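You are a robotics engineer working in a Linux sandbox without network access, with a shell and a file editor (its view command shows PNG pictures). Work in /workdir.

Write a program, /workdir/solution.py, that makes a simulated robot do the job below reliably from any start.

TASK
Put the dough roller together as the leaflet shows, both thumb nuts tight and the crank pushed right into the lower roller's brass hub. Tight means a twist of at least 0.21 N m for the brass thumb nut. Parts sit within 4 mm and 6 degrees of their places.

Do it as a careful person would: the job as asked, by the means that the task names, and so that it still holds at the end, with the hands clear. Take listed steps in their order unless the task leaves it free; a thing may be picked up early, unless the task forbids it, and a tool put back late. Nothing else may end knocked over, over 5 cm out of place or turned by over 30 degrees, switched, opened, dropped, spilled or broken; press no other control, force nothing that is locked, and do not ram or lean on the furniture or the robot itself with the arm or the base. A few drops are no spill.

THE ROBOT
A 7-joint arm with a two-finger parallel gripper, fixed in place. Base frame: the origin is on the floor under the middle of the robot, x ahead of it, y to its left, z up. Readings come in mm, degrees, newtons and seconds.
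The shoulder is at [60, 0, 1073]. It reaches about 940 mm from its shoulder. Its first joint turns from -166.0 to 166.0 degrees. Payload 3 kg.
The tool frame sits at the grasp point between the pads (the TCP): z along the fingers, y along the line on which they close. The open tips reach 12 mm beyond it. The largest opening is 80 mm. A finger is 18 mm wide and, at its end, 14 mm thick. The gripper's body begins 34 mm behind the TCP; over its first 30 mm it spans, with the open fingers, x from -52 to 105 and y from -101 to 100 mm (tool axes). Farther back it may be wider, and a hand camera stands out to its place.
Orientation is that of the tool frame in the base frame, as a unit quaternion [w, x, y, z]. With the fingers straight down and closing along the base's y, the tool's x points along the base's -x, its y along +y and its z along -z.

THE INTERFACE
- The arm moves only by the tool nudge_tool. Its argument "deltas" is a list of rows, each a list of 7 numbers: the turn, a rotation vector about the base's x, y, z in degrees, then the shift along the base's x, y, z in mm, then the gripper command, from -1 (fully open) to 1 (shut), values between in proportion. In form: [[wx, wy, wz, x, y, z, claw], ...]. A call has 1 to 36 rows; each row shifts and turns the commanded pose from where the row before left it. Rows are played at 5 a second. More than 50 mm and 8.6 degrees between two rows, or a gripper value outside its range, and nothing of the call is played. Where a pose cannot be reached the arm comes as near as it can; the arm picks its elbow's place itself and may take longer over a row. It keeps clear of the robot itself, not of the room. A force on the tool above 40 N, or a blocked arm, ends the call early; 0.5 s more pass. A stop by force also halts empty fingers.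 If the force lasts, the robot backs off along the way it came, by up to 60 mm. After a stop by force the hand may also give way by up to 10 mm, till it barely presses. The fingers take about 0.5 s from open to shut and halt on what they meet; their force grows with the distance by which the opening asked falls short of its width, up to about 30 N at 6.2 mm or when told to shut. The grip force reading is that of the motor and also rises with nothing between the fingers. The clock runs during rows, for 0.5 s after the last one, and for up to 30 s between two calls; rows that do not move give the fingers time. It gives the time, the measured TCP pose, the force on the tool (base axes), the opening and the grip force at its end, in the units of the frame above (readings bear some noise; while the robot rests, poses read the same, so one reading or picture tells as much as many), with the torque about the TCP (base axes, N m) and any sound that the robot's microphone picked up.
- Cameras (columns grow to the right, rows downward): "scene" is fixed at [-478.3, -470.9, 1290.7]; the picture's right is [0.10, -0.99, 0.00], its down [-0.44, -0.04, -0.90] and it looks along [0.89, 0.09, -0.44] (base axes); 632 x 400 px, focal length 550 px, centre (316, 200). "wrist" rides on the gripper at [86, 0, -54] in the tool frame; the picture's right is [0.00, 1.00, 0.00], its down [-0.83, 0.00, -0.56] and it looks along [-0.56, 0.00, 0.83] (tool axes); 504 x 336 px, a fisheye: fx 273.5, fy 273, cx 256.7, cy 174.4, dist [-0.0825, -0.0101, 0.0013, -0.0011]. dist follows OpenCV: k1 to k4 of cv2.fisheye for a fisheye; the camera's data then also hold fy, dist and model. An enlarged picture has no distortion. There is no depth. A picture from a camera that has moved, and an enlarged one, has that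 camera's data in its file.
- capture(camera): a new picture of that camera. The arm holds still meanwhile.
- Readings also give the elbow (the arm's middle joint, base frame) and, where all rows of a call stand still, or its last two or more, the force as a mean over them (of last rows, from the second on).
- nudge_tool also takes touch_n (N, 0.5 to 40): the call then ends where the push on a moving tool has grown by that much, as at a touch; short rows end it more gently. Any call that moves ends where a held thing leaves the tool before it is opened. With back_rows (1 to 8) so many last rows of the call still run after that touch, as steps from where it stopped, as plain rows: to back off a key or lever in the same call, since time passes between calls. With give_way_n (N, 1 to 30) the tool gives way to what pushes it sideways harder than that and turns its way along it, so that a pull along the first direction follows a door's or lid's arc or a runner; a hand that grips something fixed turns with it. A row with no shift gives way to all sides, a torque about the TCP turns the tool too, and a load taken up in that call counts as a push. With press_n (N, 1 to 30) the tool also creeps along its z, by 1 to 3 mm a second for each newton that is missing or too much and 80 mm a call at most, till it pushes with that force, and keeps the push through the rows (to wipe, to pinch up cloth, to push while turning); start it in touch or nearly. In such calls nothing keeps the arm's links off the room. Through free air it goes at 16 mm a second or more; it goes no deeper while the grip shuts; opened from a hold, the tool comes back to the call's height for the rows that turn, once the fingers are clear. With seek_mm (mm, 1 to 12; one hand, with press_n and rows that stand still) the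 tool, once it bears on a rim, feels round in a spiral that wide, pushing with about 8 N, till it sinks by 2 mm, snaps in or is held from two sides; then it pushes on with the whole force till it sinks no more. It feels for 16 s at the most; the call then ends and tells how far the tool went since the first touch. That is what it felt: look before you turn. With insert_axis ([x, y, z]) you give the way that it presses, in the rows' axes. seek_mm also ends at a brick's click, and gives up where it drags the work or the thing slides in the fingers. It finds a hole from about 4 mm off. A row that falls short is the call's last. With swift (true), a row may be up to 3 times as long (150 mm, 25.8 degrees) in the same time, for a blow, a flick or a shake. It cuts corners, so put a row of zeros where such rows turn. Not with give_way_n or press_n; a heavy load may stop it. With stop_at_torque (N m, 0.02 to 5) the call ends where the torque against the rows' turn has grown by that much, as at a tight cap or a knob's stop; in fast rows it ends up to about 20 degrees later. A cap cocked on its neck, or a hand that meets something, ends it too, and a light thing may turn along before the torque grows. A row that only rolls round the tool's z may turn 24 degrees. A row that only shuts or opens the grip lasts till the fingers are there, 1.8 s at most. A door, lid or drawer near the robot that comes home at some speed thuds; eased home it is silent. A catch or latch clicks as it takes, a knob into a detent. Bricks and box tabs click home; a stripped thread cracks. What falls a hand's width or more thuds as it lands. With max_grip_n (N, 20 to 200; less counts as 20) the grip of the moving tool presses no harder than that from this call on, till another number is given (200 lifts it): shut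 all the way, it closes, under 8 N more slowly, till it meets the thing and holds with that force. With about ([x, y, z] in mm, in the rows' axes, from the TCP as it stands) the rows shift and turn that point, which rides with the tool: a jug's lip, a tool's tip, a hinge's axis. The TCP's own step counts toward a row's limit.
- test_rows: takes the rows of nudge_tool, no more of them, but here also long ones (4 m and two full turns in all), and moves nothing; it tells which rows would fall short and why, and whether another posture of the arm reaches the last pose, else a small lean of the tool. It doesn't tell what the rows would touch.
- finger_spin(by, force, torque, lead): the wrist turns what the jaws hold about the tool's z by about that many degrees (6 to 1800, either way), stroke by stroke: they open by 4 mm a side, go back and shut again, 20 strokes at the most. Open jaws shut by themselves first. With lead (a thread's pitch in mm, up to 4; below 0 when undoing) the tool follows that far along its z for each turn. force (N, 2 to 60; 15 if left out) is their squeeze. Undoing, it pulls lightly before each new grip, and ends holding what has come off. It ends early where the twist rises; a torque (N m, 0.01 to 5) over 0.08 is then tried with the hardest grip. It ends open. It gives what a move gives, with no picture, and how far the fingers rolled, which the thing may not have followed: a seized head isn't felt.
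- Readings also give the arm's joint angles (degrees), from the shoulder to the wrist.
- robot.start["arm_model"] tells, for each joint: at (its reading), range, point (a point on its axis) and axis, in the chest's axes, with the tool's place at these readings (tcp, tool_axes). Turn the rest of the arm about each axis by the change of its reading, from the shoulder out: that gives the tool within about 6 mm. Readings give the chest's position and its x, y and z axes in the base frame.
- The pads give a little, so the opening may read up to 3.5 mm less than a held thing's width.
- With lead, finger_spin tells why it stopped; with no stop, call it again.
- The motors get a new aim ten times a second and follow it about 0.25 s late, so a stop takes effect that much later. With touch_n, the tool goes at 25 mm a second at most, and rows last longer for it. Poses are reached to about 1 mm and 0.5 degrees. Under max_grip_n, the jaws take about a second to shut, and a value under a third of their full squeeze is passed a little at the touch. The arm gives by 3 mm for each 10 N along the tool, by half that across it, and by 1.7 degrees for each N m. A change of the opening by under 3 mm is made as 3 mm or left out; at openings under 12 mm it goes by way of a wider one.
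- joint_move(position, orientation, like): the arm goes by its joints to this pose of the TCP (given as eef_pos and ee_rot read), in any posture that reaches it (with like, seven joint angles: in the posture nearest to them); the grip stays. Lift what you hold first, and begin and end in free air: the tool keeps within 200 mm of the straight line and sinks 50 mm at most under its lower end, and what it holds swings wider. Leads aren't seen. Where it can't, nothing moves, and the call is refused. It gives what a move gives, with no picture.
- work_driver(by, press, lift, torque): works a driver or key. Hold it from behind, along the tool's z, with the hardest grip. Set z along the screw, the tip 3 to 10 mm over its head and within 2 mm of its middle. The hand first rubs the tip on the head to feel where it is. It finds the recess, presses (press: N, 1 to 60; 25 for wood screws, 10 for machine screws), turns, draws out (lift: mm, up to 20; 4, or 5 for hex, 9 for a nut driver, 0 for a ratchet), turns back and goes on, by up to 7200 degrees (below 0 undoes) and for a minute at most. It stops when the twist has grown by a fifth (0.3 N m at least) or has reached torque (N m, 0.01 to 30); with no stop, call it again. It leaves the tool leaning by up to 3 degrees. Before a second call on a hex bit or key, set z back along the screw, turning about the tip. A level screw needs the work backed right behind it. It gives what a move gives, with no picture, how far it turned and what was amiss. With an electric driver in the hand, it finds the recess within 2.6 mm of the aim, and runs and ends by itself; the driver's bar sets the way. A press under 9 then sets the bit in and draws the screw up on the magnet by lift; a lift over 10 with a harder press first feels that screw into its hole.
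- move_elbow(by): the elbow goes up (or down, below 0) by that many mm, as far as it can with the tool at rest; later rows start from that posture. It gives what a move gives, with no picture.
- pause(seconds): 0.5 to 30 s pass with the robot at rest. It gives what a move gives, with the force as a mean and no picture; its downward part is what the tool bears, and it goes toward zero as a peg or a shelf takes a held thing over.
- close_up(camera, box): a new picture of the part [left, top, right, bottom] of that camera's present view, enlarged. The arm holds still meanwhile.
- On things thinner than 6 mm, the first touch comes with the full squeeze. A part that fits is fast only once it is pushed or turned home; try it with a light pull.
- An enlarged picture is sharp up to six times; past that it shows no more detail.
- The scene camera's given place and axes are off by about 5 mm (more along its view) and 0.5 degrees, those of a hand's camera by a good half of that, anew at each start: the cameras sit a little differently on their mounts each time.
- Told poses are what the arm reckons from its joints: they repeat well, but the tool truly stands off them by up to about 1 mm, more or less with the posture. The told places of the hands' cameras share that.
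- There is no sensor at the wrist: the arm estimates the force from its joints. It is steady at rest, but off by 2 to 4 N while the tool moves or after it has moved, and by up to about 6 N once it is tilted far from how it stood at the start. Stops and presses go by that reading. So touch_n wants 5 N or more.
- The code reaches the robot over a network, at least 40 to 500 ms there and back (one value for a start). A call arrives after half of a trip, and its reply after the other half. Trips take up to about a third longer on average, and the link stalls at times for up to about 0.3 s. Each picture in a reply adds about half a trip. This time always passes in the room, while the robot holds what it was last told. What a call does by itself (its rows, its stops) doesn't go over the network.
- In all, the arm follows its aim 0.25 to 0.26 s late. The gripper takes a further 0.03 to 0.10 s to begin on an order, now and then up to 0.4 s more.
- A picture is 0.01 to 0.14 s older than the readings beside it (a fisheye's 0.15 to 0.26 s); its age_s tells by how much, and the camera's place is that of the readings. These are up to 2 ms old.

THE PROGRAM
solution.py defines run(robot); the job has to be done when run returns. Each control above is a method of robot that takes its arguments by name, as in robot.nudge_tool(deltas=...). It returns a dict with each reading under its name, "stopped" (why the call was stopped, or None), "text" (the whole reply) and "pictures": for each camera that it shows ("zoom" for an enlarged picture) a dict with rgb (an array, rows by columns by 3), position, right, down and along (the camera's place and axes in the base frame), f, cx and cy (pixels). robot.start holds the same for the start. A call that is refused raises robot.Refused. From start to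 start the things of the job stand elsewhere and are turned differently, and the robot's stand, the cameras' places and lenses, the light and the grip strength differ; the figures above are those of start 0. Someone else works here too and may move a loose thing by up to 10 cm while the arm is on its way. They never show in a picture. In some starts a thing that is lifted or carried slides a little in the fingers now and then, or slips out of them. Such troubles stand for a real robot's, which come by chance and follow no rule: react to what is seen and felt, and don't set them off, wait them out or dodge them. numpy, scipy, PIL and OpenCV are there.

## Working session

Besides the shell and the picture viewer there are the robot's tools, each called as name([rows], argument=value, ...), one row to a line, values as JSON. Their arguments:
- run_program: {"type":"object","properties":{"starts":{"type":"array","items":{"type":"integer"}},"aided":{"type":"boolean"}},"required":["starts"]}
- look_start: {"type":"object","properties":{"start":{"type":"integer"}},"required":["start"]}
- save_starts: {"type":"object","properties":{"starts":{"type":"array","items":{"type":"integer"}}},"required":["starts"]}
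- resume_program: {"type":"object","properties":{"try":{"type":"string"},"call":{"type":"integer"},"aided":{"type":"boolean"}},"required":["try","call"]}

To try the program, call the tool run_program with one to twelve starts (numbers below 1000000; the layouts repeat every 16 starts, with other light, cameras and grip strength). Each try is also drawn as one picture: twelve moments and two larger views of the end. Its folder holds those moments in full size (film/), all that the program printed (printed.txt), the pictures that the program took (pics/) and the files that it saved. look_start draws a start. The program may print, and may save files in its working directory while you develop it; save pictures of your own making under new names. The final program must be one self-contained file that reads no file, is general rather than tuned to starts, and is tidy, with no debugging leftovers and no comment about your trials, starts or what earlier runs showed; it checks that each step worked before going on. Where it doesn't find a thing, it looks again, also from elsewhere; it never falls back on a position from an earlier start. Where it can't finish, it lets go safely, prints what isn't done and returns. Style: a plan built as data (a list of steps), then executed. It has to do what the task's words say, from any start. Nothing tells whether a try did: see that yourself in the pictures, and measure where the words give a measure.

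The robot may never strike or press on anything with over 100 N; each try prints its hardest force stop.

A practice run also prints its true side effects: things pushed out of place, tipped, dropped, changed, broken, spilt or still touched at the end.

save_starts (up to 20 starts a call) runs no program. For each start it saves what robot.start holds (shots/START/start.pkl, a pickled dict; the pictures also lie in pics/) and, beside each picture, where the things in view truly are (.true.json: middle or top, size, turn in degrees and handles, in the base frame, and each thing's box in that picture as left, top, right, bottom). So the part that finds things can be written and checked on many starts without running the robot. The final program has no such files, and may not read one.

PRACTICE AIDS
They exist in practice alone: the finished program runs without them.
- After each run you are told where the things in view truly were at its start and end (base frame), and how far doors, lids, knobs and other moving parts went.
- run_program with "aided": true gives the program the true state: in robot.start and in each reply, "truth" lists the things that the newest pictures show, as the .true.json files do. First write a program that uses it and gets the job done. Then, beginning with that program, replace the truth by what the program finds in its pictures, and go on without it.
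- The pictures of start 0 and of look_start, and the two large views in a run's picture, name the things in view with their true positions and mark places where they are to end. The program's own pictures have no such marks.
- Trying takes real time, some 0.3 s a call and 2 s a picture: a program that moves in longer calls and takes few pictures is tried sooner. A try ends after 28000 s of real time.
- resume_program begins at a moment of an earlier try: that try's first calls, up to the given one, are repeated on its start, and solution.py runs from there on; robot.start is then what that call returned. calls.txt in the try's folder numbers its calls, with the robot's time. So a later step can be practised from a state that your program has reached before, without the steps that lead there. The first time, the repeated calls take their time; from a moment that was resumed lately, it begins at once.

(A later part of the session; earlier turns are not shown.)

```bash
cd /workdir; cat src/40_world.py src/60_plan.py
```

```text
# ---------------------------------------------------------------- the things and the room between them

SAME = np.eye(4)
HALF_TURNS = (SAME, turn(180 * Z))
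PITCHES = (0, 4, -4, 8, -8, 12, -12, 16, -16, 24, 32)


@dataclass
class Grasp:
    cost: float
    pose: np.ndarray                     # of the tool, in the part's axes
    width: float                         # the jaws' gap when they hold


def grasps(width, places, yaws, best=0, rolls=(0,), cost=0):
    """Grasps from above, each with a cost that grows with its lean from the best pitch."""
    return [Grasp(cost + (abs(pitch - best) + abs(roll)) / 8, shift(*place) @ turn(roll * X) @ downward(yaw, pitch), width)
            for place in places for yaw in yaws for pitch in PITCHES for roll in rolls]


def dots(xs, ys, zs, counts):
    """A grid of points between these limits."""
    return box(*(np.linspace(*ends, count) for ends, count in zip((xs, ys, zs), counts)))


def level(half_x, half_y, z, counts):
    return dots((-half_x, half_x), (-half_y, half_y), (z, z), (*counts, 1))


@dataclass(eq=False)
class Kind:
    name: str
    shape: Shape
    looks: list                          # (colour, points in the shape's axes that show it)
    count: int = 1
    grasps: list = ()
    twins: tuple = HALF_TURNS            # the turns that leave it the same
    play: tuple = (10, 1.5, 8, 1, 16, 1)   # how far it may have slid in the jaws, in the tool's axes
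    rests: tuple = (SAME,)               # how it can be put down on the table


ROLLS = (0, 10, -10, 20, -20, 30, -30)
ALONG, ACROSS, ROUND = (0, 180), (90, -90), range(0, 360, 30)
FIXTURES = ("frame", "leaflet")
CRADLE_LIFT = 5.2                        # the cradle holds the rollers this far off the table
BOARD = np.outer((10, 45), (0, 0.55, 1))[:, None]
KINDS = {kind.name: kind for kind in (
    Kind("frame", FRAME, [(WOOD, level(104, 67, 22, (6, 4))), (GREEN, dots((-85, 85), (-24, 24), (45, 145), (2, 2, 4)))]),
    Kind("leaflet", LEAFLET, [(PALE, np.vstack(level(180, 0, 0, (9, 1)) + BOARD)),
                              (PALE, np.vstack(level(200, 0, 0, (2, 1)) + BOARD)),
                              (TABLE, level(200, 0, 0, (7, 1)) - 12 * Y), (TABLE, level(225, 12, 0, (2, 3)))], twins=(SAME,)),
    Kind("bridge plate", PLATE, [(GREEN, level(90, 29, 6, (7, 3)))], 1, grasps(13.8, [(0, 0, 21)], ALONG)),
    Kind("cradle", CRADLE, [(WOOD, box((-88, -80, 80, 88), (-60, -52, -16, 0, 16, 52, 60), (24,)))]),
    Kind("drive roller", DRIVE, [(PALE, level(64, 9, 6, (7, 2))), (BRASS, level(8, 4, 0, (3, 2)) + 112 * X)], 1,
         grasps(44.4, [(0, 0, 3)], ALONG, 16, ROLLS) + grasps(44.4, [(26, 0, 3)], ALONG, 4, ROLLS, cost=2),
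         tuple(turn(roll * X) for roll in ROLLS), rests=(shift(z=22.5),)),
    Kind("flour pan", PAN, [(PALE, level(70, 51, 12, (6, 4)))], 1,
         grasps(2.5, box((0,), (-54, 54), (19,)), ALONG) + grasps(2.5, box((-25, 25), (-54, 54), (19,)), ALONG, cost=1.5)
         + grasps(2.5, box((-73, 73), (0,), (19,)), ACROSS, cost=2), play=(8, 2, 5, 8, 8, 2)),
    Kind("plain roller", PLAIN, [(PALE, level(64, 9, 6, (7, 2))), (PALE, box((-94, -82, 82, 94), (0,), (2,)))], 1,
         grasps(44.4, [(0, 0, 3)], ALONG, 8, ROLLS),
         tuple(turn(roll * X) @ half for roll in ROLLS for half in HALF_TURNS), rests=(shift(z=22.5),)),
    Kind("crank", CRANK, [(RED, level(18, 3, 2, (5, 2)) + (58, CRANK_THROW, 0)),
                          (PALE, np.vstack([box((5, 14, 23), (0,), (0,)), box((32,), (0, 12, 24, 36), (0,))]))], 1,
         grasps(15.0, box((52,), (CRANK_THROW,), (5, 7)), ALONG) + grasps(4.2, [(32.1, 27, 6)], ACROSS, cost=2),
         tuple(turn(roll * X) for roll in range(0, 360, 90)), (8, 1.5, 6, 14, 10, 1), (shift(z=8),)),
    Kind("bearing block", BLOCK, [(PALE, dots((-8, 8), (-9, 9), (6, 40), (2, 2, 4)))], 4,
         grasps(24.8, [(0, 0, 42)], ACROSS) + grasps(23.7, [(0, 0, 47)], ALONG, cost=2)),
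    Kind("pressure pad", PAD, [(BLACK, dots((-8, 8), (-9, 9), (4, 13), (3, 3, 2)))], 2,
         grasps(24.2, [(0, 0, 21)], ACROSS) + grasps(31.5, box((-9, 9), (0,), (16,)), ALONG, cost=2)),
    Kind("thumb nut", NUT, [(BRASS, ring(2, (0, 0), 9, 14, 10))], 2, grasps(28.8, [(0, 0, 16)], ROUND),
         tuple(turn(yaw * Z) for yaw in ROUND), (8, 1.5, 6, 1, 16, 0)),
)}


@dataclass(eq=False)
class Thing:
    kind: Kind
    pose: np.ndarray
    doubt: float = 3.0                   # how far off its pose may be
    seat: np.ndarray = None              # its place in the frame's axes, once it sits there

    @property
    def shape(self):
        return self.kind.shape

    @property
    def middle(self):
        return carry(self.pose, self.shape.middle)


class Trouble(Exception):
    """Something did not go as planned; the step has to be tried again."""


TABLE_DEPTH = 333.0                      # roughly how far the table lies under the shoulder; the frame tells it exactly


@dataclass
class World:
    """What stands where, and the ways that the hand can take between it."""

    arm: Arm
    table: float                         # its height
    things: list
    ground: np.ndarray = None            # the table's outline

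    CRUISE = 58.0                        # the hand travels above the height of the loose parts
    MARGIN = 12.0                        # and keeps this far from all else

    def all(self, name):
        return [thing for thing in self.things if thing.kind.name == name]

    def loose(self, name):
        return [thing for thing in self.all(name) if thing.seat is None]

    @property
    def frame(self):
        return self.all("frame")[0]

    @property
    def built(self):
        return [thing for thing in self.things if thing.seat is not None]

    def move_frame(self, pose):
        for thing in self.built:
            thing.pose = pose @ thing.seat

    def near(self, place, but=None, reach=200):
        """(shape, pose) of the things that may hide something at this place."""
        return [(thing.shape, thing.pose) for thing in self.things
                if thing is not but and np.linalg.norm(thing.middle - place) < thing.shape.radius + reach]

    def room(self, bodies, things=None, floor=0.0):
        """The least room between these (shape, pose) and the things or the table."""
        least = FAR
        for shape, pose in bodies:
            corners = carry(pose, shape.corners)
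            low, high = corners.min(0), corners.max(0)
            least = min(least, low[2] - self.table - floor)
            for thing in self.things if things is None else things:
                other = carry(thing.pose, thing.shape.corners)
                if np.maximum(other.min(0) - high, low - other.max(0)).max() - thing.doubt < least:
                    least = min(least, thing.shape.gap_to(shape, inverse(thing.pose) @ pose) - thing.doubt)
        return least

    def hand_room(self, tool, gap, things=None, floor=0.0):
        return self.room([(HAND, tool), (fingers_shape(round(gap)), tool)], things, floor)

    def spare(self, tool):
        """The degrees that the joints have to spare at a pose; below zero where the arm can't be."""
        spare, middles = self.arm.posture(tool)
        rooms = [thing.shape.distance(carry(inverse(thing.pose), middles)).min() - thing.doubt - ARM_RADIUS
                 for thing in self.things if thing.shape.radius > 100]
        return min([spare] + rooms)

    def leg(self, pose, height, pull):
        """Poses that lead up from a pose to a height, eased towards a handier posture where a joint's range ends."""
        poses, inward = [pose], unit((self.arm.shoulder - pose[:3, 3]) * (1, 1, 0))
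        while poses[-1][2, 3] < height - 0.1:
            pose = shift(z=min(35, height - pose[2, 3])) @ pose
            for _ in range(8):
                if self.arm.posture(pose)[0] > 2:
                    break
                radius, _, _, yaw, _, _ = self.arm.polar(pose)
                pose = stepped(pose, -3 * int((yaw - 45) / 130) * Z, 10 * np.sign(radius - 500) * inward)
            poses.append(pose)
        return poses + [shift(*(part * inward)) @ pose for part in range(40, pull + 1, 40)]

    def route(self, goal, load=None):
        """The lowest clear way to a goal: up, round the shoulder and down. load is (shape, pose in the hand)."""
        start = self.arm.aim
        riders = [(HAND, SAME), (fingers_shape(round(self.arm.gap)), SAME)] + ([load] if load else [])

        def room(tool, floor=0.0):
            return self.room([(shape, tool @ pose) for shape, pose in riders], floor=floor)

        def clear(poses, margin, floor=0.0):
            return all(room(pose, floor) > margin for pose in poses) and all(self.spare(pose) > 0 for pose in poses)

        ends = min(room(start), room(goal), 4.0) - 2.0
        if apart(start, goal)[0] < 15 and apart(start, goal)[1] < 15 and ends > 0:
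            return [goal]
        lowest = max(start[2, 3], goal[2, 3])
        ways = [(rise + 1.5 * pull, rise, pull) for rise in range(0, 330, 22) for pull in (0, 40, 80, 160)]
        for _, rise, pull in sorted(ways):
            if lowest + rise < self.table + 420 or rise == 0:
                up, down = self.leg(start, lowest + rise, pull), self.leg(goal, lowest + rise, pull)
                across = self.arm.arc(up[-1], down[-1])
                if clear([up[-1]] + across, self.MARGIN, self.CRUISE - self.MARGIN) and clear(up[1:] + down[1:], ends):
                    return up[1:] + up[-1:] + across + down[::-1]
        raise Trouble("no clear way for the arm")

    def viewpoint(self, points, yaw, pitch, distance, but=None, swing=180):
        """The clear tool pose, near to a wished one, from which the camera sees these points best."""
        middle, best, limit = (points.min(0) + points.max(0)) / 2, None, np.inf
        others = self.near(middle, but)
        wishes = lattice((swing, 20, 20), 20) * (1, 0.6, 2) + (0, 0, 40)
        costs = abs(wishes) @ (1 / 120, 1 / 40, 1 / 80)
        for k in np.argsort(costs):
            tool = aimed(middle, *(wishes[k] + (yaw, pitch, distance)))
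            if costs[k] < limit and self.hand_room(tool, OPEN, floor=self.CRUISE - 20) > self.MARGIN + 3:
                hidden = np.zeros(len(points), bool)
                for other, place in others:
                    hidden |= other.hides(carry(inverse(place), points), (inverse(place) @ tool @ MOUNT)[:3, 3], -0.3)
                if costs[k] + 4 * hidden.mean() < limit and self.spare(tool) > 4:
                    best, limit = tool, costs[k] + 4 * hidden.mean()
        if best is None:
            raise Trouble("no place to look from")
        return best

    def above(self, tool):
        """Where the hand stops for a look on its way down to a grasp."""
        return shift(z=max(48, self.table + self.CRUISE + TIP + 10 - tool[2, 3])) @ tool

    def taking(self, thing, grasp, without=None):
        """(cost, opening) of a grasp on a thing where it lies, or None if the hand doesn't get there."""
        tool = thing.pose @ grasp.pose
        others = [other for other in self.things if other not in (thing, without)]
        if np.linalg.norm(attitude(tool)[1]) > 50:
            return None
        for cost, slack in ((0, 16), (1, 10)):
            opening = grasp.width + slack
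            room = self.hand_room(tool, opening, others, -FAR)
            if room > 1 + cost and self.hand_room(tool, opening, [replace(thing, doubt=1.0)]) > 0.9:
                spare = min(self.spare(tool), self.spare(self.above(tool)))
                return (cost + max(0, 6 - room) / 2 + max(0, 15 - spare) / 5, opening) if spare > 2 else None
        return None

    def placing(self, step, grasp, limit=np.inf):
        """(cost, seat in the frame's axes, the distance from it at which the hand has to let go), or None."""
        kind, frame, best, opening = KINDS[step.part], self.frame, None, grasp.width + 7
        fitted = [frame] + self.built
        around = [thing for thing in self.things if thing not in fitted and thing.kind is not kind]
        way = frame.pose[:3, :3] @ step.way
        shorts = np.arange(0, step.drop + 0.1, 1.0)
        tools = [(frame.pose @ step.seat @ twin @ grasp.pose, twin) for twin in kind.twins]
        costs = [abs(tool[2, 1]) * 6 + abs(self.arm.polar(tool)[3] - 45) / 200 for tool, _ in tools]
        for k in np.argsort(costs):
            tool, twin = tools[k]
            if costs[k] > limit or np.linalg.norm(attitude(tool)[1]) > 50:
                continue
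            first = bisect_left(shorts, True, key=lambda d: self.hand_room(shift(*(d * way)) @ tool, opening, fitted) > 0)
            if first < len(shorts):
                ends = [shift(*(distance * way)) @ tool for distance in (shorts[first], step.hover)]
                room = min(self.hand_room(end, opening, around) for end in ends)
                room = min(room, self.room([(kind.shape, ends[1] @ inverse(grasp.pose))], around))
                room = min([room] + [self.hand_room(shift(z=z) @ ends[1], opening, fitted) - 2 for z in (0, 30, 60)])
                spare = min(self.spare(end) for end in ends)
                cost = costs[k] + shorts[first] / 2 + max(0, 6 - room) / 2 + max(0, 15 - spare) / 5
                if room > 0 and spare > 2 and cost < limit:
                    best, limit = (cost, step.seat @ twin, shorts[first]), cost
        return best

    def choose(self, step):
        """The best (thing, grasp, opening) that leads straight to a step's seat, or None."""
        best, limit = None, np.inf
        for grasp in sorted(KINDS[step.part].grasps, key=lambda one: one.cost):
            takings = [(self.taking(thing, grasp), thing) for thing in self.loose(step.part) if grasp.cost < limit]
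            takings = [(grasp.cost + taking[0], taking[1], thing) for taking, thing in takings if taking]
            if takings:
                cost, opening, thing = min(takings, key=lambda one: one[0])
                placing = self.placing(step, grasp, limit - cost)
                if placing:
                    best, limit = (thing, grasp, opening), cost + placing[0]
        return best

    def spot(self, part, grasp):
        """A free pose on the table at which a part can be put down from this grasp and taken anew, or None."""
        kind, others = part.kind, [thing for thing in self.things if thing is not part]
        places = np.insert(places_within(self.ground, 35, kind.shape.radius + 40), 2, self.table, axis=1)
        free = np.min([thing.shape.distance(carry(inverse(thing.pose), places + 10 * Z)) for thing in others], 0)
        radii = np.linalg.norm((places - self.arm.shoulder)[:, :2], axis=1)
        merit = np.minimum(free, 125) - abs(radii - 520) / 6 - np.linalg.norm(places - self.frame.middle, axis=1) / 20
        for rest in kind.rests:
            for place in places[np.argsort(-merit)[:12]]:
                things = [Thing(kind, shift(*place) @ turn(yaw * Z) @ rest) for yaw in ROUND]
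                for thing in sorted(things, key=lambda one: abs(self.arm.polar(one.pose @ grasp.pose)[3] - 45)):
                    if self.room([(kind.shape, thing.pose)], others, -FAR) > 20 and self.taking(thing, grasp, part) \
                            and (rest is not kind.rests[0] or self.taking(thing, kind.grasps[0], part)):
                        return thing.pose
        return None

    def choose_aside(self, step):
        """(thing, grasp, opening) for moving a step's part to where it can be taken, or else what is in its way."""
        parts = self.loose(step.part)
        hindrances = (other for other in self.things for part in parts
                      if other.seat is None and other.kind.grasps and other is not part
                      and np.linalg.norm(other.middle - part.middle) < 200
                      and any(self.taking(part, grasp, other) for grasp in part.kind.grasps))
        for things in (parts, hindrances):
            for thing in things:
                takings = [(self.taking(thing, grasp), grasp) for grasp in thing.kind.grasps]
                takings = [(grasp.cost + taking[0], grasp, taking[1]) for taking, grasp in takings if taking]
                for _, grasp, opening in sorted(takings, key=lambda one: one[0])[:6]:
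                    if self.spot(thing, grasp) is not None:
                        return thing, grasp, opening
        return None


# ---------------------------------------------------------------- the plan


@dataclass
class Step:
    text: str
    action: str                          # the method of Job that does it
    part: str = None
    seat: np.ndarray = None              # the part's place in the frame's axes
    hover: float = 0.0                   # the distance from the seat at which the part is still free
    drop: float = 0.0                    # the distance from the seat at which it may be let go
    way: tuple = (0, 0, 1)               # from the seat to where the part comes from


LOWER_AXLE, UPPER_AXLE, NUT_SEAT, SOCKET_DEPTH = 89.3, 136.3, 166.5, 25.5
PLAN = [
    Step("find the frame and the leaflet", "find_frame"),
    Step("measure the frame", "measure_frame"),
    Step("find the parts", "find_parts"),
    Step("choose the crank's side", "choose_side"),
    Step("flour pan onto the base", "put_in", "flour pan", shift(z=22), 142, 7),
    Step("first lower bearing block", "put_in", "bearing block", shift(SLOT_X, 0, 50.5), 112, 48),
    Step("second lower bearing block", "put_in", "bearing block", shift(-SLOT_X, 0, 50.5), 112, 48),
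    Step("drive roller", "put_in", "drive roller", shift(z=LOWER_AXLE), 100, 4),
    Step("first upper bearing block", "put_in", "bearing block", shift(SLOT_X, 0, 97.5), 65, 6),
    Step("second upper bearing block", "put_in", "bearing block", shift(-SLOT_X, 0, 97.5), 65, 6),
    Step("plain roller", "put_in", "plain roller", shift(z=UPPER_AXLE), 53, 3),
    Step("first pressure pad", "put_in", "pressure pad", shift(SLOT_X, 0, 144.5), 19, 9),
    Step("second pressure pad", "put_in", "pressure pad", shift(-SLOT_X, 0, 144.5), 19, 9),
    Step("bridge plate", "put_in", "bridge plate", shift(z=160.5), 28, 3),
    Step("first thumb nut", "put_in", "thumb nut", shift(*STUDS[0], NUT_SEAT + 7.3), 15, 2),
    Step("second thumb nut", "put_in", "thumb nut", shift(*STUDS[1], NUT_SEAT + 7.3), 15, 2),
    Step("tighten both thumb nuts", "tighten"),
    Step("crank into the brass hub", "put_crank", "crank", shift(HUB_END - SOCKET_DEPTH, 0, LOWER_AXLE),
         SOCKET_DEPTH + 7, 0, (1, 0, 0)),
]
```

```bash
cd /workdir; cat src/70_job.py src/80_run.py dev/trace.py dev/short.py
```

```text
# ---------------------------------------------------------------- carrying out the steps

GOOD = 0.55                              # the support from which a fit is believed
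TOUCH = 7.0
DITHER = ((0, 0), (0, 0), (1.2, 0), (-1.2, 0), (0, 1.2), (0, -1.2))


class Job:
    def __init__(self, robot):
        self.robot = robot
        self.arm = Arm(robot)
        self.world = World(self.arm, self.arm.shoulder[2] - TABLE_DEPTH, [])
        self.survey = None
        self.held = None                 # the thing in the hand
        self.grasp = None                # and how it is held

    # ------------------------------------------------------------ moving

    def move(self, *goals, **options):
        """Plays a move and tells whether it was stopped. The loss of a held part is trouble."""
        stopped = self.arm.go(*goals, **options)
        if self.held and self.arm.gap < self.grasp.width - max(1.2, 0.2 * self.grasp.width) or "left" in (stopped or ""):
            lost, self.held = self.held, None
            raise Trouble(f"the {lost.kind.name if lost else 'part'} slipped out of the fingers")
        return bool(stopped)

    def travel(self, goal):
        for _ in range(3):
            load = (self.held.shape, inverse(self.grasp.pose)) if self.held else None
            if self.move(*self.world.route(goal, load), goal, goal):
                raise Trouble("the arm was stopped on its way")
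            if max(apart(self.arm.pose, goal)) < 2:
                return
        raise Trouble("the arm falls short of a pose")

    def view_of(self, points, yaw, pitch, distance, but=None, swing=180):
        self.travel(self.world.viewpoint(points, yaw, pitch, distance, but, swing))
        return self.arm.look(points)

    def bearing(self, place):
        return heading(place - self.arm.shoulder)

    # ------------------------------------------------------------ finding

    def wide_views(self, stations):
        """Pictures of the table from above. A station is (bearing, radius); the far ones look back."""
        views = []
        self.arm.open_to(OPEN)
        for bearing, radius in stations:
            far = radius > 600
            target = carry(turn(bearing * Z), radius * X) + (*self.arm.shoulder[:2], self.world.table)
            tool = aimed(target, bearing + 180 * far, 30 if far else 22, 410)
            if self.world.spare(tool) > 2:
                self.travel(tool)
                views.append(self.arm.look())
        return views

    def look_round(self, bearing, offset=0):
        near, far = ([(bearing + side + offset, radius - 4 * offset) for side in sides]
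                     for radius, sides in ((500, (-34, 0, 34)), (700, (33, 11, -11, -33))))
        stations = near[::-1] + far[::-1] if self.bearing(self.arm.pose[:3, 3]) > bearing else near + far
        return self.wide_views(stations)

    def detect(self, kind, height=0.6):
        """Finds one more thing of a kind in the survey's pictures, or None."""
        world, survey = self.world, self.survey
        score, pose = survey.likeliest(kind, kind.rests[0])
        if score < 0.4:
            return None
        thing = Thing(kind, pose, {"leaflet": 8.0, "cradle": 4.0}.get(kind.name, 2.5))
        if any(np.linalg.norm(cradle.middle - thing.middle) < 60 for cradle in world.all("cradle")) and "roller" in kind.name:
            thing.pose = shift(z=CRADLE_LIFT) @ pose
        views = sorted(survey.views, key=lambda view: np.linalg.norm(view.project(thing.middle) - view.middle + (0, 45)))
        small = kind.shape.radius < SMALL
        found = locate(kind.shape, thing.pose, views[:4], (12, 12, height, 0, 0, 90 if small else 8),
                       world.near(thing.middle), step=2 if small else 3)
        thing.pose = found.pose
        survey.blank(thing)
        return thing if found.support > 0.3 else None

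    def find_frame(self, step):
        arm, world = self.arm, self.world
        scene = self.robot.start["pictures"]["scene"]
        eye, along = np.array(scene["position"]), np.array(scene["along"])
        first = self.bearing(eye + along * (world.table - eye[2]) / along[2])
        world.things, views = [], []
        for side in (0, 40, -40, 80, -80, 120, -120):
            views += self.wide_views([(np.clip(first + side, -150, 150), 580)])
            score, pose = Survey(views, world.table, arm.shoulder).likeliest(KINDS["frame"], SAME)
            if score > 0.5:
                break
        self.survey = Survey(views + self.look_round(self.bearing(pose[:3, 3])), world.table, arm.shoulder)
        for name, height in (("frame", 15), ("leaflet", 0.6)):
            thing = self.detect(KINDS[name], height)
            if thing is None:
                raise Trouble(f"the {name} is not to be seen")
            world.things.append(thing)
            world.table = self.survey.table = world.frame.pose[2, 3]

    def measure_frame(self, step):
        """Close views from all round give the frame's pose, the table's height and the camera's true place."""
        world, frame, views = self.world, self.world.frame, []
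        bearing = self.bearing(frame.middle)
        tops = [box((-20, 20), (-45, 45), (120, STUD_TOP)) + side * SLOT_X * X for side in BOTH]
        for points, side, pitch, distance in ((FRAME.corners, -70, 5, 300), (FRAME.corners, 0, 15, 330), (tops[0], 0, 0, 150),
                                              (FRAME.corners, 70, 5, 300), (tops[1], 90, 10, 155), (FRAME.corners, 160, 25, 300)):
            views.append(self.view_of(carry(frame.pose, points), bearing + side, pitch, distance, frame))
        found = fit(FRAME, frame.pose, views, (5, 5, 3, 0.05, 0.05, 3), (5, 4, 3, 2, 1.2, 0.8, 0.6),
                    mend_slack=(3, 3, 4, 0.4, 0.4, 0.4))
        if found.support < GOOD:
            raise Trouble("the frame does not show clearly")
        frame.pose, frame.doubt = found.pose, 0.3
        world.table = self.survey.table = found.pose[2, 3]

    def find_parts(self, step=None):
        world = self.world
        world.things = [thing for thing in world.things if thing.seat is not None or thing.kind.name in FIXTURES]
        world.ground = self.survey.ground
        for kind in KINDS.values():
            missing = kind.count - len(world.all(kind.name))
            for _ in range(missing + 1):
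                thing = self.detect(kind) if len(world.all(kind.name)) < kind.count else None
                world.things += [thing] if thing else []

    def look_again(self, offset=0):
        """A new survey, after something was not where it was thought to be."""
        world = self.world
        self.survey = Survey(self.look_round(self.bearing(world.frame.middle), offset), world.table, self.arm.shoulder)
        for thing in world.things:
            if thing.seat is not None or thing.kind.name in FIXTURES:
                self.survey.blank(thing)
        self.find_parts()

    def choose_side(self, step):
        """Makes +x the crank's end: the right one as seen from the lettering, unless the hand has no room there."""
        world, frame = self.world, self.world.frame
        if carry(inverse(frame.pose), self.arm.shoulder)[1] > 0:
            frame.pose = frame.pose @ HALF_TURNS[1]
        face = carry(frame.pose, dots((-95, 95), (-75, -75), (7, 13), (381, 1, 7)))
        view = self.view_of(face[::50], heading(frame.pose[:3, 1]), 0, 250, frame, 40)
        line = cv2.remap(view.image, view.project(face).reshape(381, 7, 2).astype(np.float32), None, cv2.INTER_LINEAR)
        line = np.log(line.mean((1, 2)) + 0.01)[None]
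        grain = abs(cv2.GaussianBlur(line, (0, 0), 1.5) - cv2.GaussianBlur(line, (0, 0), 8))[0]
        lettered = np.median(grain[110:270]) > 2.5 * np.median(np.r_[grain[:90], grain[-90:]])
        if not lettered:
            frame.pose = frame.pose @ HALF_TURNS[1]
        fixtures = replace(world, things=[thing for thing in world.things if not thing.kind.grasps])
        if not all(any(fixtures.placing(replace(PLAN[-1], seat=PLAN[-1].seat @ turn(roll * X)), grasp)
                       for grasp in KINDS["crank"].grasps[:8]) for roll in (-12, 12)):
            frame.pose = frame.pose @ HALF_TURNS[1]

    # ------------------------------------------------------------ taking and putting down

    def sight(self, thing):
        """Measures a loose thing in a close view; tells whether it lay about where it was thought to."""
        view = self.arm.look(carry(thing.pose, thing.shape.corners), 12)
        spans = (9, 9, 0.6, 0.2, 0.2, 90 if thing.shape.radius < SMALL else 7)
        found = locate(thing.shape, thing.pose, [view], spans, self.world.near(thing.middle, thing))
        if found.support < GOOD:
            raise Trouble(f"the {thing.kind.name} is not where it was")
        pose = min((found.pose @ twin for twin in thing.kind.twins if twin[2, 2] > 0.999), key=lambda one: apart(one, thing.pose)[1])
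        distance, angle = apart(pose, thing.pose)
        thing.pose, thing.doubt = pose, 1.0
        return distance < 6 and angle < 12

    def take(self, thing, grasp, opening):
        """Picks a thing up; tells False if a closer look calls for another plan."""
        arm, world = self.arm, self.world
        arm.open_to(opening)
        self.travel(world.above(thing.pose @ grasp.pose))
        if not self.sight(thing) or not world.taking(thing, grasp):
            return False
        tool = thing.pose @ grasp.pose
        arm.settle(world.above(tool))
        over = arm.aim
        self.move(shift(z=tool[2, 3] - arm.pose[2, 3]) @ over, touch_n=TOUCH, mm=5)
        if arm.pose[2, 3] - tool[2, 3] > 2.5:
            self.move(over, mm=20)
            raise Trouble(f"the fingers met something on their way to the {thing.kind.name}")
        arm.open_to(0)
        if abs(arm.gap - grasp.width) > min(3.0, 0.5 * grasp.width):
            arm.open_to(opening)
            self.move(over, mm=20)
            raise Trouble(f"the fingers did not close on the {thing.kind.name} as they should")
        world.things.remove(thing)
        self.held, self.grasp = thing, grasp
        self.move(shift(z=12) @ arm.aim, mm=6)
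        self.move(over, mm=20)
        return True

    def check_grasp(self, beside=(), others=()):
        """Measures how the held part sits in the fingers, in a view that also holds the points beside it."""
        part, arm = self.held, self.arm
        view = arm.look(np.vstack([carry(arm.pose @ inverse(self.grasp.pose), part.shape.corners), *beside]), 8)
        found = locate(part.shape, view.tool @ inverse(self.grasp.pose), [view], part.kind.play, others, view.tool)
        if found.support < GOOD - 0.1:
            raise Trouble(f"the {part.kind.name} does not sit in the fingers as it did")
        self.grasp = replace(self.grasp, pose=inverse(found.pose) @ view.tool)
        return view

    def let_go(self, slack, rise):
        part, self.held = self.held, None
        part.pose = self.arm.pose @ inverse(self.grasp.pose)
        self.world.things.append(part)
        self.arm.open_to(self.grasp.width + slack)
        self.move(shift(z=rise) @ self.arm.aim, mm=15)

    def put_down(self):
        """Sets the held part down on a free spot of the table."""
        world, part = self.world, self.held
        pose = world.spot(part, self.grasp)
        if pose is None:
            raise Trouble(f"no free spot for the {part.kind.name}")
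        over = world.above(pose @ self.grasp.pose)
        self.travel(shift(z=25) @ over)
        self.move(shift(z=25) @ pose @ self.grasp.pose, mm=20)
        self.move(shift(z=-8) @ pose @ self.grasp.pose, touch_n=TOUCH, mm=3)
        self.let_go(12, over[2, 3] - self.arm.pose[2, 3])
        part.pose, part.doubt = pose, 3.0

    def fetch(self, step):
        """Takes a part for a step, first moving it or its neighbours if the hand has no room."""
        for _ in range(10):
            if not self.world.loose(step.part):
                raise Trouble(f"no {step.part} is to be seen")
            choice = self.world.choose(step)
            if choice and self.take(*choice):
                return
            if not choice:
                choice = self.world.choose_aside(step)
                if not choice:
                    break
                if self.take(*choice):
                    self.put_down()
        raise Trouble(f"the hand can't get at the {step.part}")

    # ------------------------------------------------------------ fitting

    def line_up(self, step):
        """Brings the held part before its seat and measures both; gives (seat in the base frame, short)."""
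        world, part, looked = self.world, self.held, None
        frame = world.frame
        for _ in range(4):
            placing = world.placing(step, self.grasp)
            if placing is None:
                raise Trouble(f"the {part.kind.name} can't be fitted the way it is held")
            _, seat, short = placing
            hover = shift(*(step.hover * np.array(step.way))) @ seat @ self.grasp.pose
            if looked is not None and max(apart(frame.pose @ hover, self.arm.pose)) < 8:
                return looked, seat, short
            self.travel(frame.pose @ hover)
            fitted = [(thing.shape, thing.pose) for thing in world.built]
            top = carry(frame.pose, box((-15, 15), (-40, 40), (125, STUD_TOP)) + np.clip(seat[0, 3], -SLOT_X, SLOT_X) * X)
            view = self.check_grasp([top] if abs(seat[0, 3]) > 50 else [], fitted + [(FRAME, frame.pose)])
            found = fit(FRAME, frame.pose, [view], (1, 1, 0.3, 0.05, 0.05, 0.3), (2, 1.2, 0.8, 0.5),
                        fitted + [(part.shape, view.tool @ inverse(self.grasp.pose))], frame.pose @ seat)
            looked = found.pose if abs(seat[0, 3]) > 50 and found.support > GOOD and found.count > 80 else frame.pose
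        raise Trouble(f"the {part.kind.name} keeps sliding in the fingers")

    def insert(self, step):
        """Moves the held part into its seat, trying a little to each side if it catches."""
        arm = self.arm
        for offset in DITHER:
            frame, seat, short = self.line_up(step)
            way = frame[:3, :3] @ step.way
            sides = [frame[:3, k] for k in range(3) if not step.way[k]]
            tool = shift(*(offset @ np.array(sides))) @ frame @ seat @ self.grasp.pose
            arm.settle(shift(*(step.hover * way)) @ tool, axes=sides)
            before = arm.aim
            for force in (TOUCH, TOUCH + 4):
                left = way @ (arm.pose - tool)[:3, 3] - short
                self.move(shift(*(-(left + (0.5 if short else 2.5)) * way)) @ arm.aim, touch_n=force, mm=4)
                if way @ (arm.pose - tool)[:3, 3] - short < 2.5:
                    return seat
            self.move(before, mm=10)
        raise Trouble(f"the {step.part} does not go into its seat")

    def check_seat(self, part, spans=(2, 2, 8, 3, 3, 3)):
        """Looks at a part in its seat; gives its pose in the seat's axes, or None if it doesn't show there."""
        world = self.world
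        points = carry(part.pose, part.shape.wire[::max(1, len(part.shape.wire) // 60)])
        view = self.view_of(points, attitude(self.arm.pose)[0], 0, 120 + 1.3 * part.shape.radius, part)
        found = locate(part.shape, part.pose, [view], spans, world.near(part.middle, part), part.pose @ shift(*part.shape.middle))
        return inverse(part.pose) @ found.pose if found.support > GOOD - 0.1 else None

    def put_in(self, step):
        self.fetch(step)
        part, world = self.held, self.world
        seat = self.insert(step)
        self.let_go(7, 25)
        part.seat, part.pose, part.doubt = seat, world.frame.pose @ seat, 0.3
        off = self.check_seat(part)
        if off is None or np.linalg.norm(off[:3, 3]) > 3.5 or apart(off, SAME)[1] > 5:
            part.seat = None
            raise Trouble(f"the {step.part} does not sit in its place")

    # ------------------------------------------------------------ the run of a step

    def clear_hand(self):
        if self.held:
            self.put_down()

    def carry_out(self, step):
        """Does a step. After trouble it frees the hand, looks at the table anew and tries again."""
        for attempt in range(7):
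            try:
                if attempt:
                    self.clear_hand()
                    if step.part:
                        self.look_again((0, 12, -12)[(attempt - 1) % 3])
                getattr(self, step.action)(step)
                return True
            except Trouble as trouble:
                print(f"{step.text}: {trouble}")
        return False

    def withdraw(self):
        try:
            self.clear_hand()
        except Trouble as trouble:
            print(trouble)
        self.arm.go(*self.world.leg(self.arm.aim, self.world.table + 320, 80))


def run(robot):
    job = Job(robot)
    for number, step in enumerate(PLAN):
        if not job.carry_out(step):
            job.withdraw()
            print("Not done:", "; ".join(later.text for later in PLAN[number:]))
            return
    job.withdraw()
    print("The dough roller is put together.")


# ======== development tracing ========
import sys, time, pickle, json, traceback
np.set_printoptions(precision=1, suppress=True, linewidth=220)
_log = open('log.txt', 'w', buffering=1); _t0 = time.time(); _n = [0]; _job = [None]
def log(*a): print('%4.0f' % (time.time() - _t0), *a, file=_log)
def six(pose): return np.r_[pose[:3, 3], turn_vector(pose)]
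_names = {id(k.shape): k.name for k in KINDS.values()}
def draw(view, items, name, others=()):
    im = np.ascontiguousarray(view.rgb[..., ::-1])
    for k, (shape, pose) in enumerate(items):
        pts, _ = view.edges(shape, pose, others, 500)
        for u in view.project(carry(pose, pts)):
            cv2.circle(im, tuple((u * 8).round().astype(int)), 5, ((255, 0, 0), (255, 0, 255))[k % 2], -1, cv2.LINE_AA, 3)
    _n[0] += 1
    cv2.imwrite('o%03d_%s.jpg' % (_n[0], name.replace(' ', '_')), im); return _n[0]
_locate, _fit, _depth = locate, fit, [0]
def locate(shape, pose, views, spans, others=(), pivot=None, step=1.0, tries=3):
    _depth[0] += 1; f = _locate(shape, pose, views, spans, others, pivot, step, tries); _depth[0] -= 1
    who = sys._getframe(1).f_code.co_name; name = _names.get(id(shape), 'socket'); pv = shift(*carry(pose, shape.middle)) if pivot is None else pivot
    n = draw(views[0], [(shape, f.pose)], who + '_' + name, others) if who != 'detect' else 0
    log('   ', who, name, 'o%d' % n, 'sup %.2f n %d' % (f.support, f.count), 'd', six(inverse(pv) @ f.pose @ inverse(pose) @ pv), *(('at', carry(f.pose, shape.middle), round(heading(f.pose[:3, 0]))) if who in ('detect', 'sight') else ()))
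    if who != 'detect': pickle.dump((name, pose, spans, [(_names[id(s)], p) for s, p in others], pivot, f.pose, views[0].mend, [v.told for v in views], _job[0].arm.gap), open('o%03d.pkl' % n, 'wb'))
    return f
def fit(shape, pose, views, slack, reaches=(3, 2, 1.2, 0.7, 0.5), others=(), pivot=None, mend_slack=None):
    f = _fit(shape, pose, views, slack, reaches, others, pivot, mend_slack)
    if not _depth[0]:
        pv = pose if pivot is None else pivot
        log('    fit', _names.get(id(shape), 'socket'), 'sup %.2f n %d' % (f.support, f.count), 'd', six(inverse(pv) @ f.pose @ inverse(pose) @ pv), *(('at', six(f.pose), 'mend', six(views[0].mend)) if mend_slack else ()))
    return f
class Spy:
    def __init__(s, robot): s._r = robot; s.start = robot.start; s.Refused = robot.Refused; s.calls = 0
    def __getattr__(s, name):
        def call(**kw):
            r = getattr(s._r, name)(**kw); s.calls += 1
            heard = [l for l in r['text'].split('\n') if 'heard' in l]
            if name == 'finger_spin': log('    spin #%d' % s.calls, kw, 'rolled', r['fingers rolled'], r['stopped'], r['wrist_torque'], *heard)
            elif r.get('stopped') or heard: log('    stop #%d' % s.calls, (r.get('stopped') or '')[-70:], *heard, r.get('eef_pos'), 'F', r.get('ft_force'), 'gap', r.get('finger_gap'))
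            return r
        return call
def _wrap(name, before=None, after=None):
    old = getattr(Job, name)
    def new(self, *a, **k):
        if before: before(self, *a)
        try: r = old(self, *a, **k)
        except Trouble as e:
            if not getattr(e, 'seen', 0): log('  TROUBLE #%d' % self.robot.calls, name, e); e.seen = 1
            raise
        if after: after(self, r, *a)
        return r
    setattr(Job, name, new)
def _dump(job, step):
    log('STEP #%d' % job.robot.calls, step.text, 't', job.arm.reply['time_s'], 'J', np.round(job.arm.reply['joint angles']).astype(int))
    pickle.dump(dict(mend=job.arm.mend, table=job.world.table, ground=job.world.ground, claw=job.arm.claw, step=step.text, things=[(t.kind.name, t.pose, t.doubt, t.seat) for t in job.world.things]), open('state%d.pkl' % job.robot.calls, 'wb'))
_wrap('carry_out', _dump)
_wrap('take', lambda j, t, g, o: log('  take', t.kind.name, t.middle, 'cost', g.cost, 'open', o), lambda j, r, *a: log('  took', r, 'gap', j.arm.gap))
_wrap('insert', None, lambda j, r, step: log('  inserted', six(inverse(j.world.frame.pose @ r) @ j.arm.pose @ inverse(j.grasp.pose)), 'F', j.arm.force))
_wrap('choose_side', None, lambda j, r, s: log('  side yaw', heading(j.world.frame.pose[:3, 0])))
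for _name in ('put_in', 'put_down', 'look_again', 'find_frame', 'measure_frame', 'tighten', 'put_crank'):
    if hasattr(Job, _name): _wrap(_name, (lambda n: lambda j, *a: n in ('put_down', 'look_again') and log('  ' + n))(_name))
_init = Job.__init__
def _new_init(self, robot):
    _init(self, robot); _job[0] = self
Job.__init__ = _new_init
_run = run
def run(robot):
    try: _run(Spy(robot))
    except Exception: log(traceback.format_exc()); raise
    log('END')
PLAN[:] = [s for s in PLAN if s.action != 'tighten']
def _no(self, step): pass
Job.put_crank = _no
```

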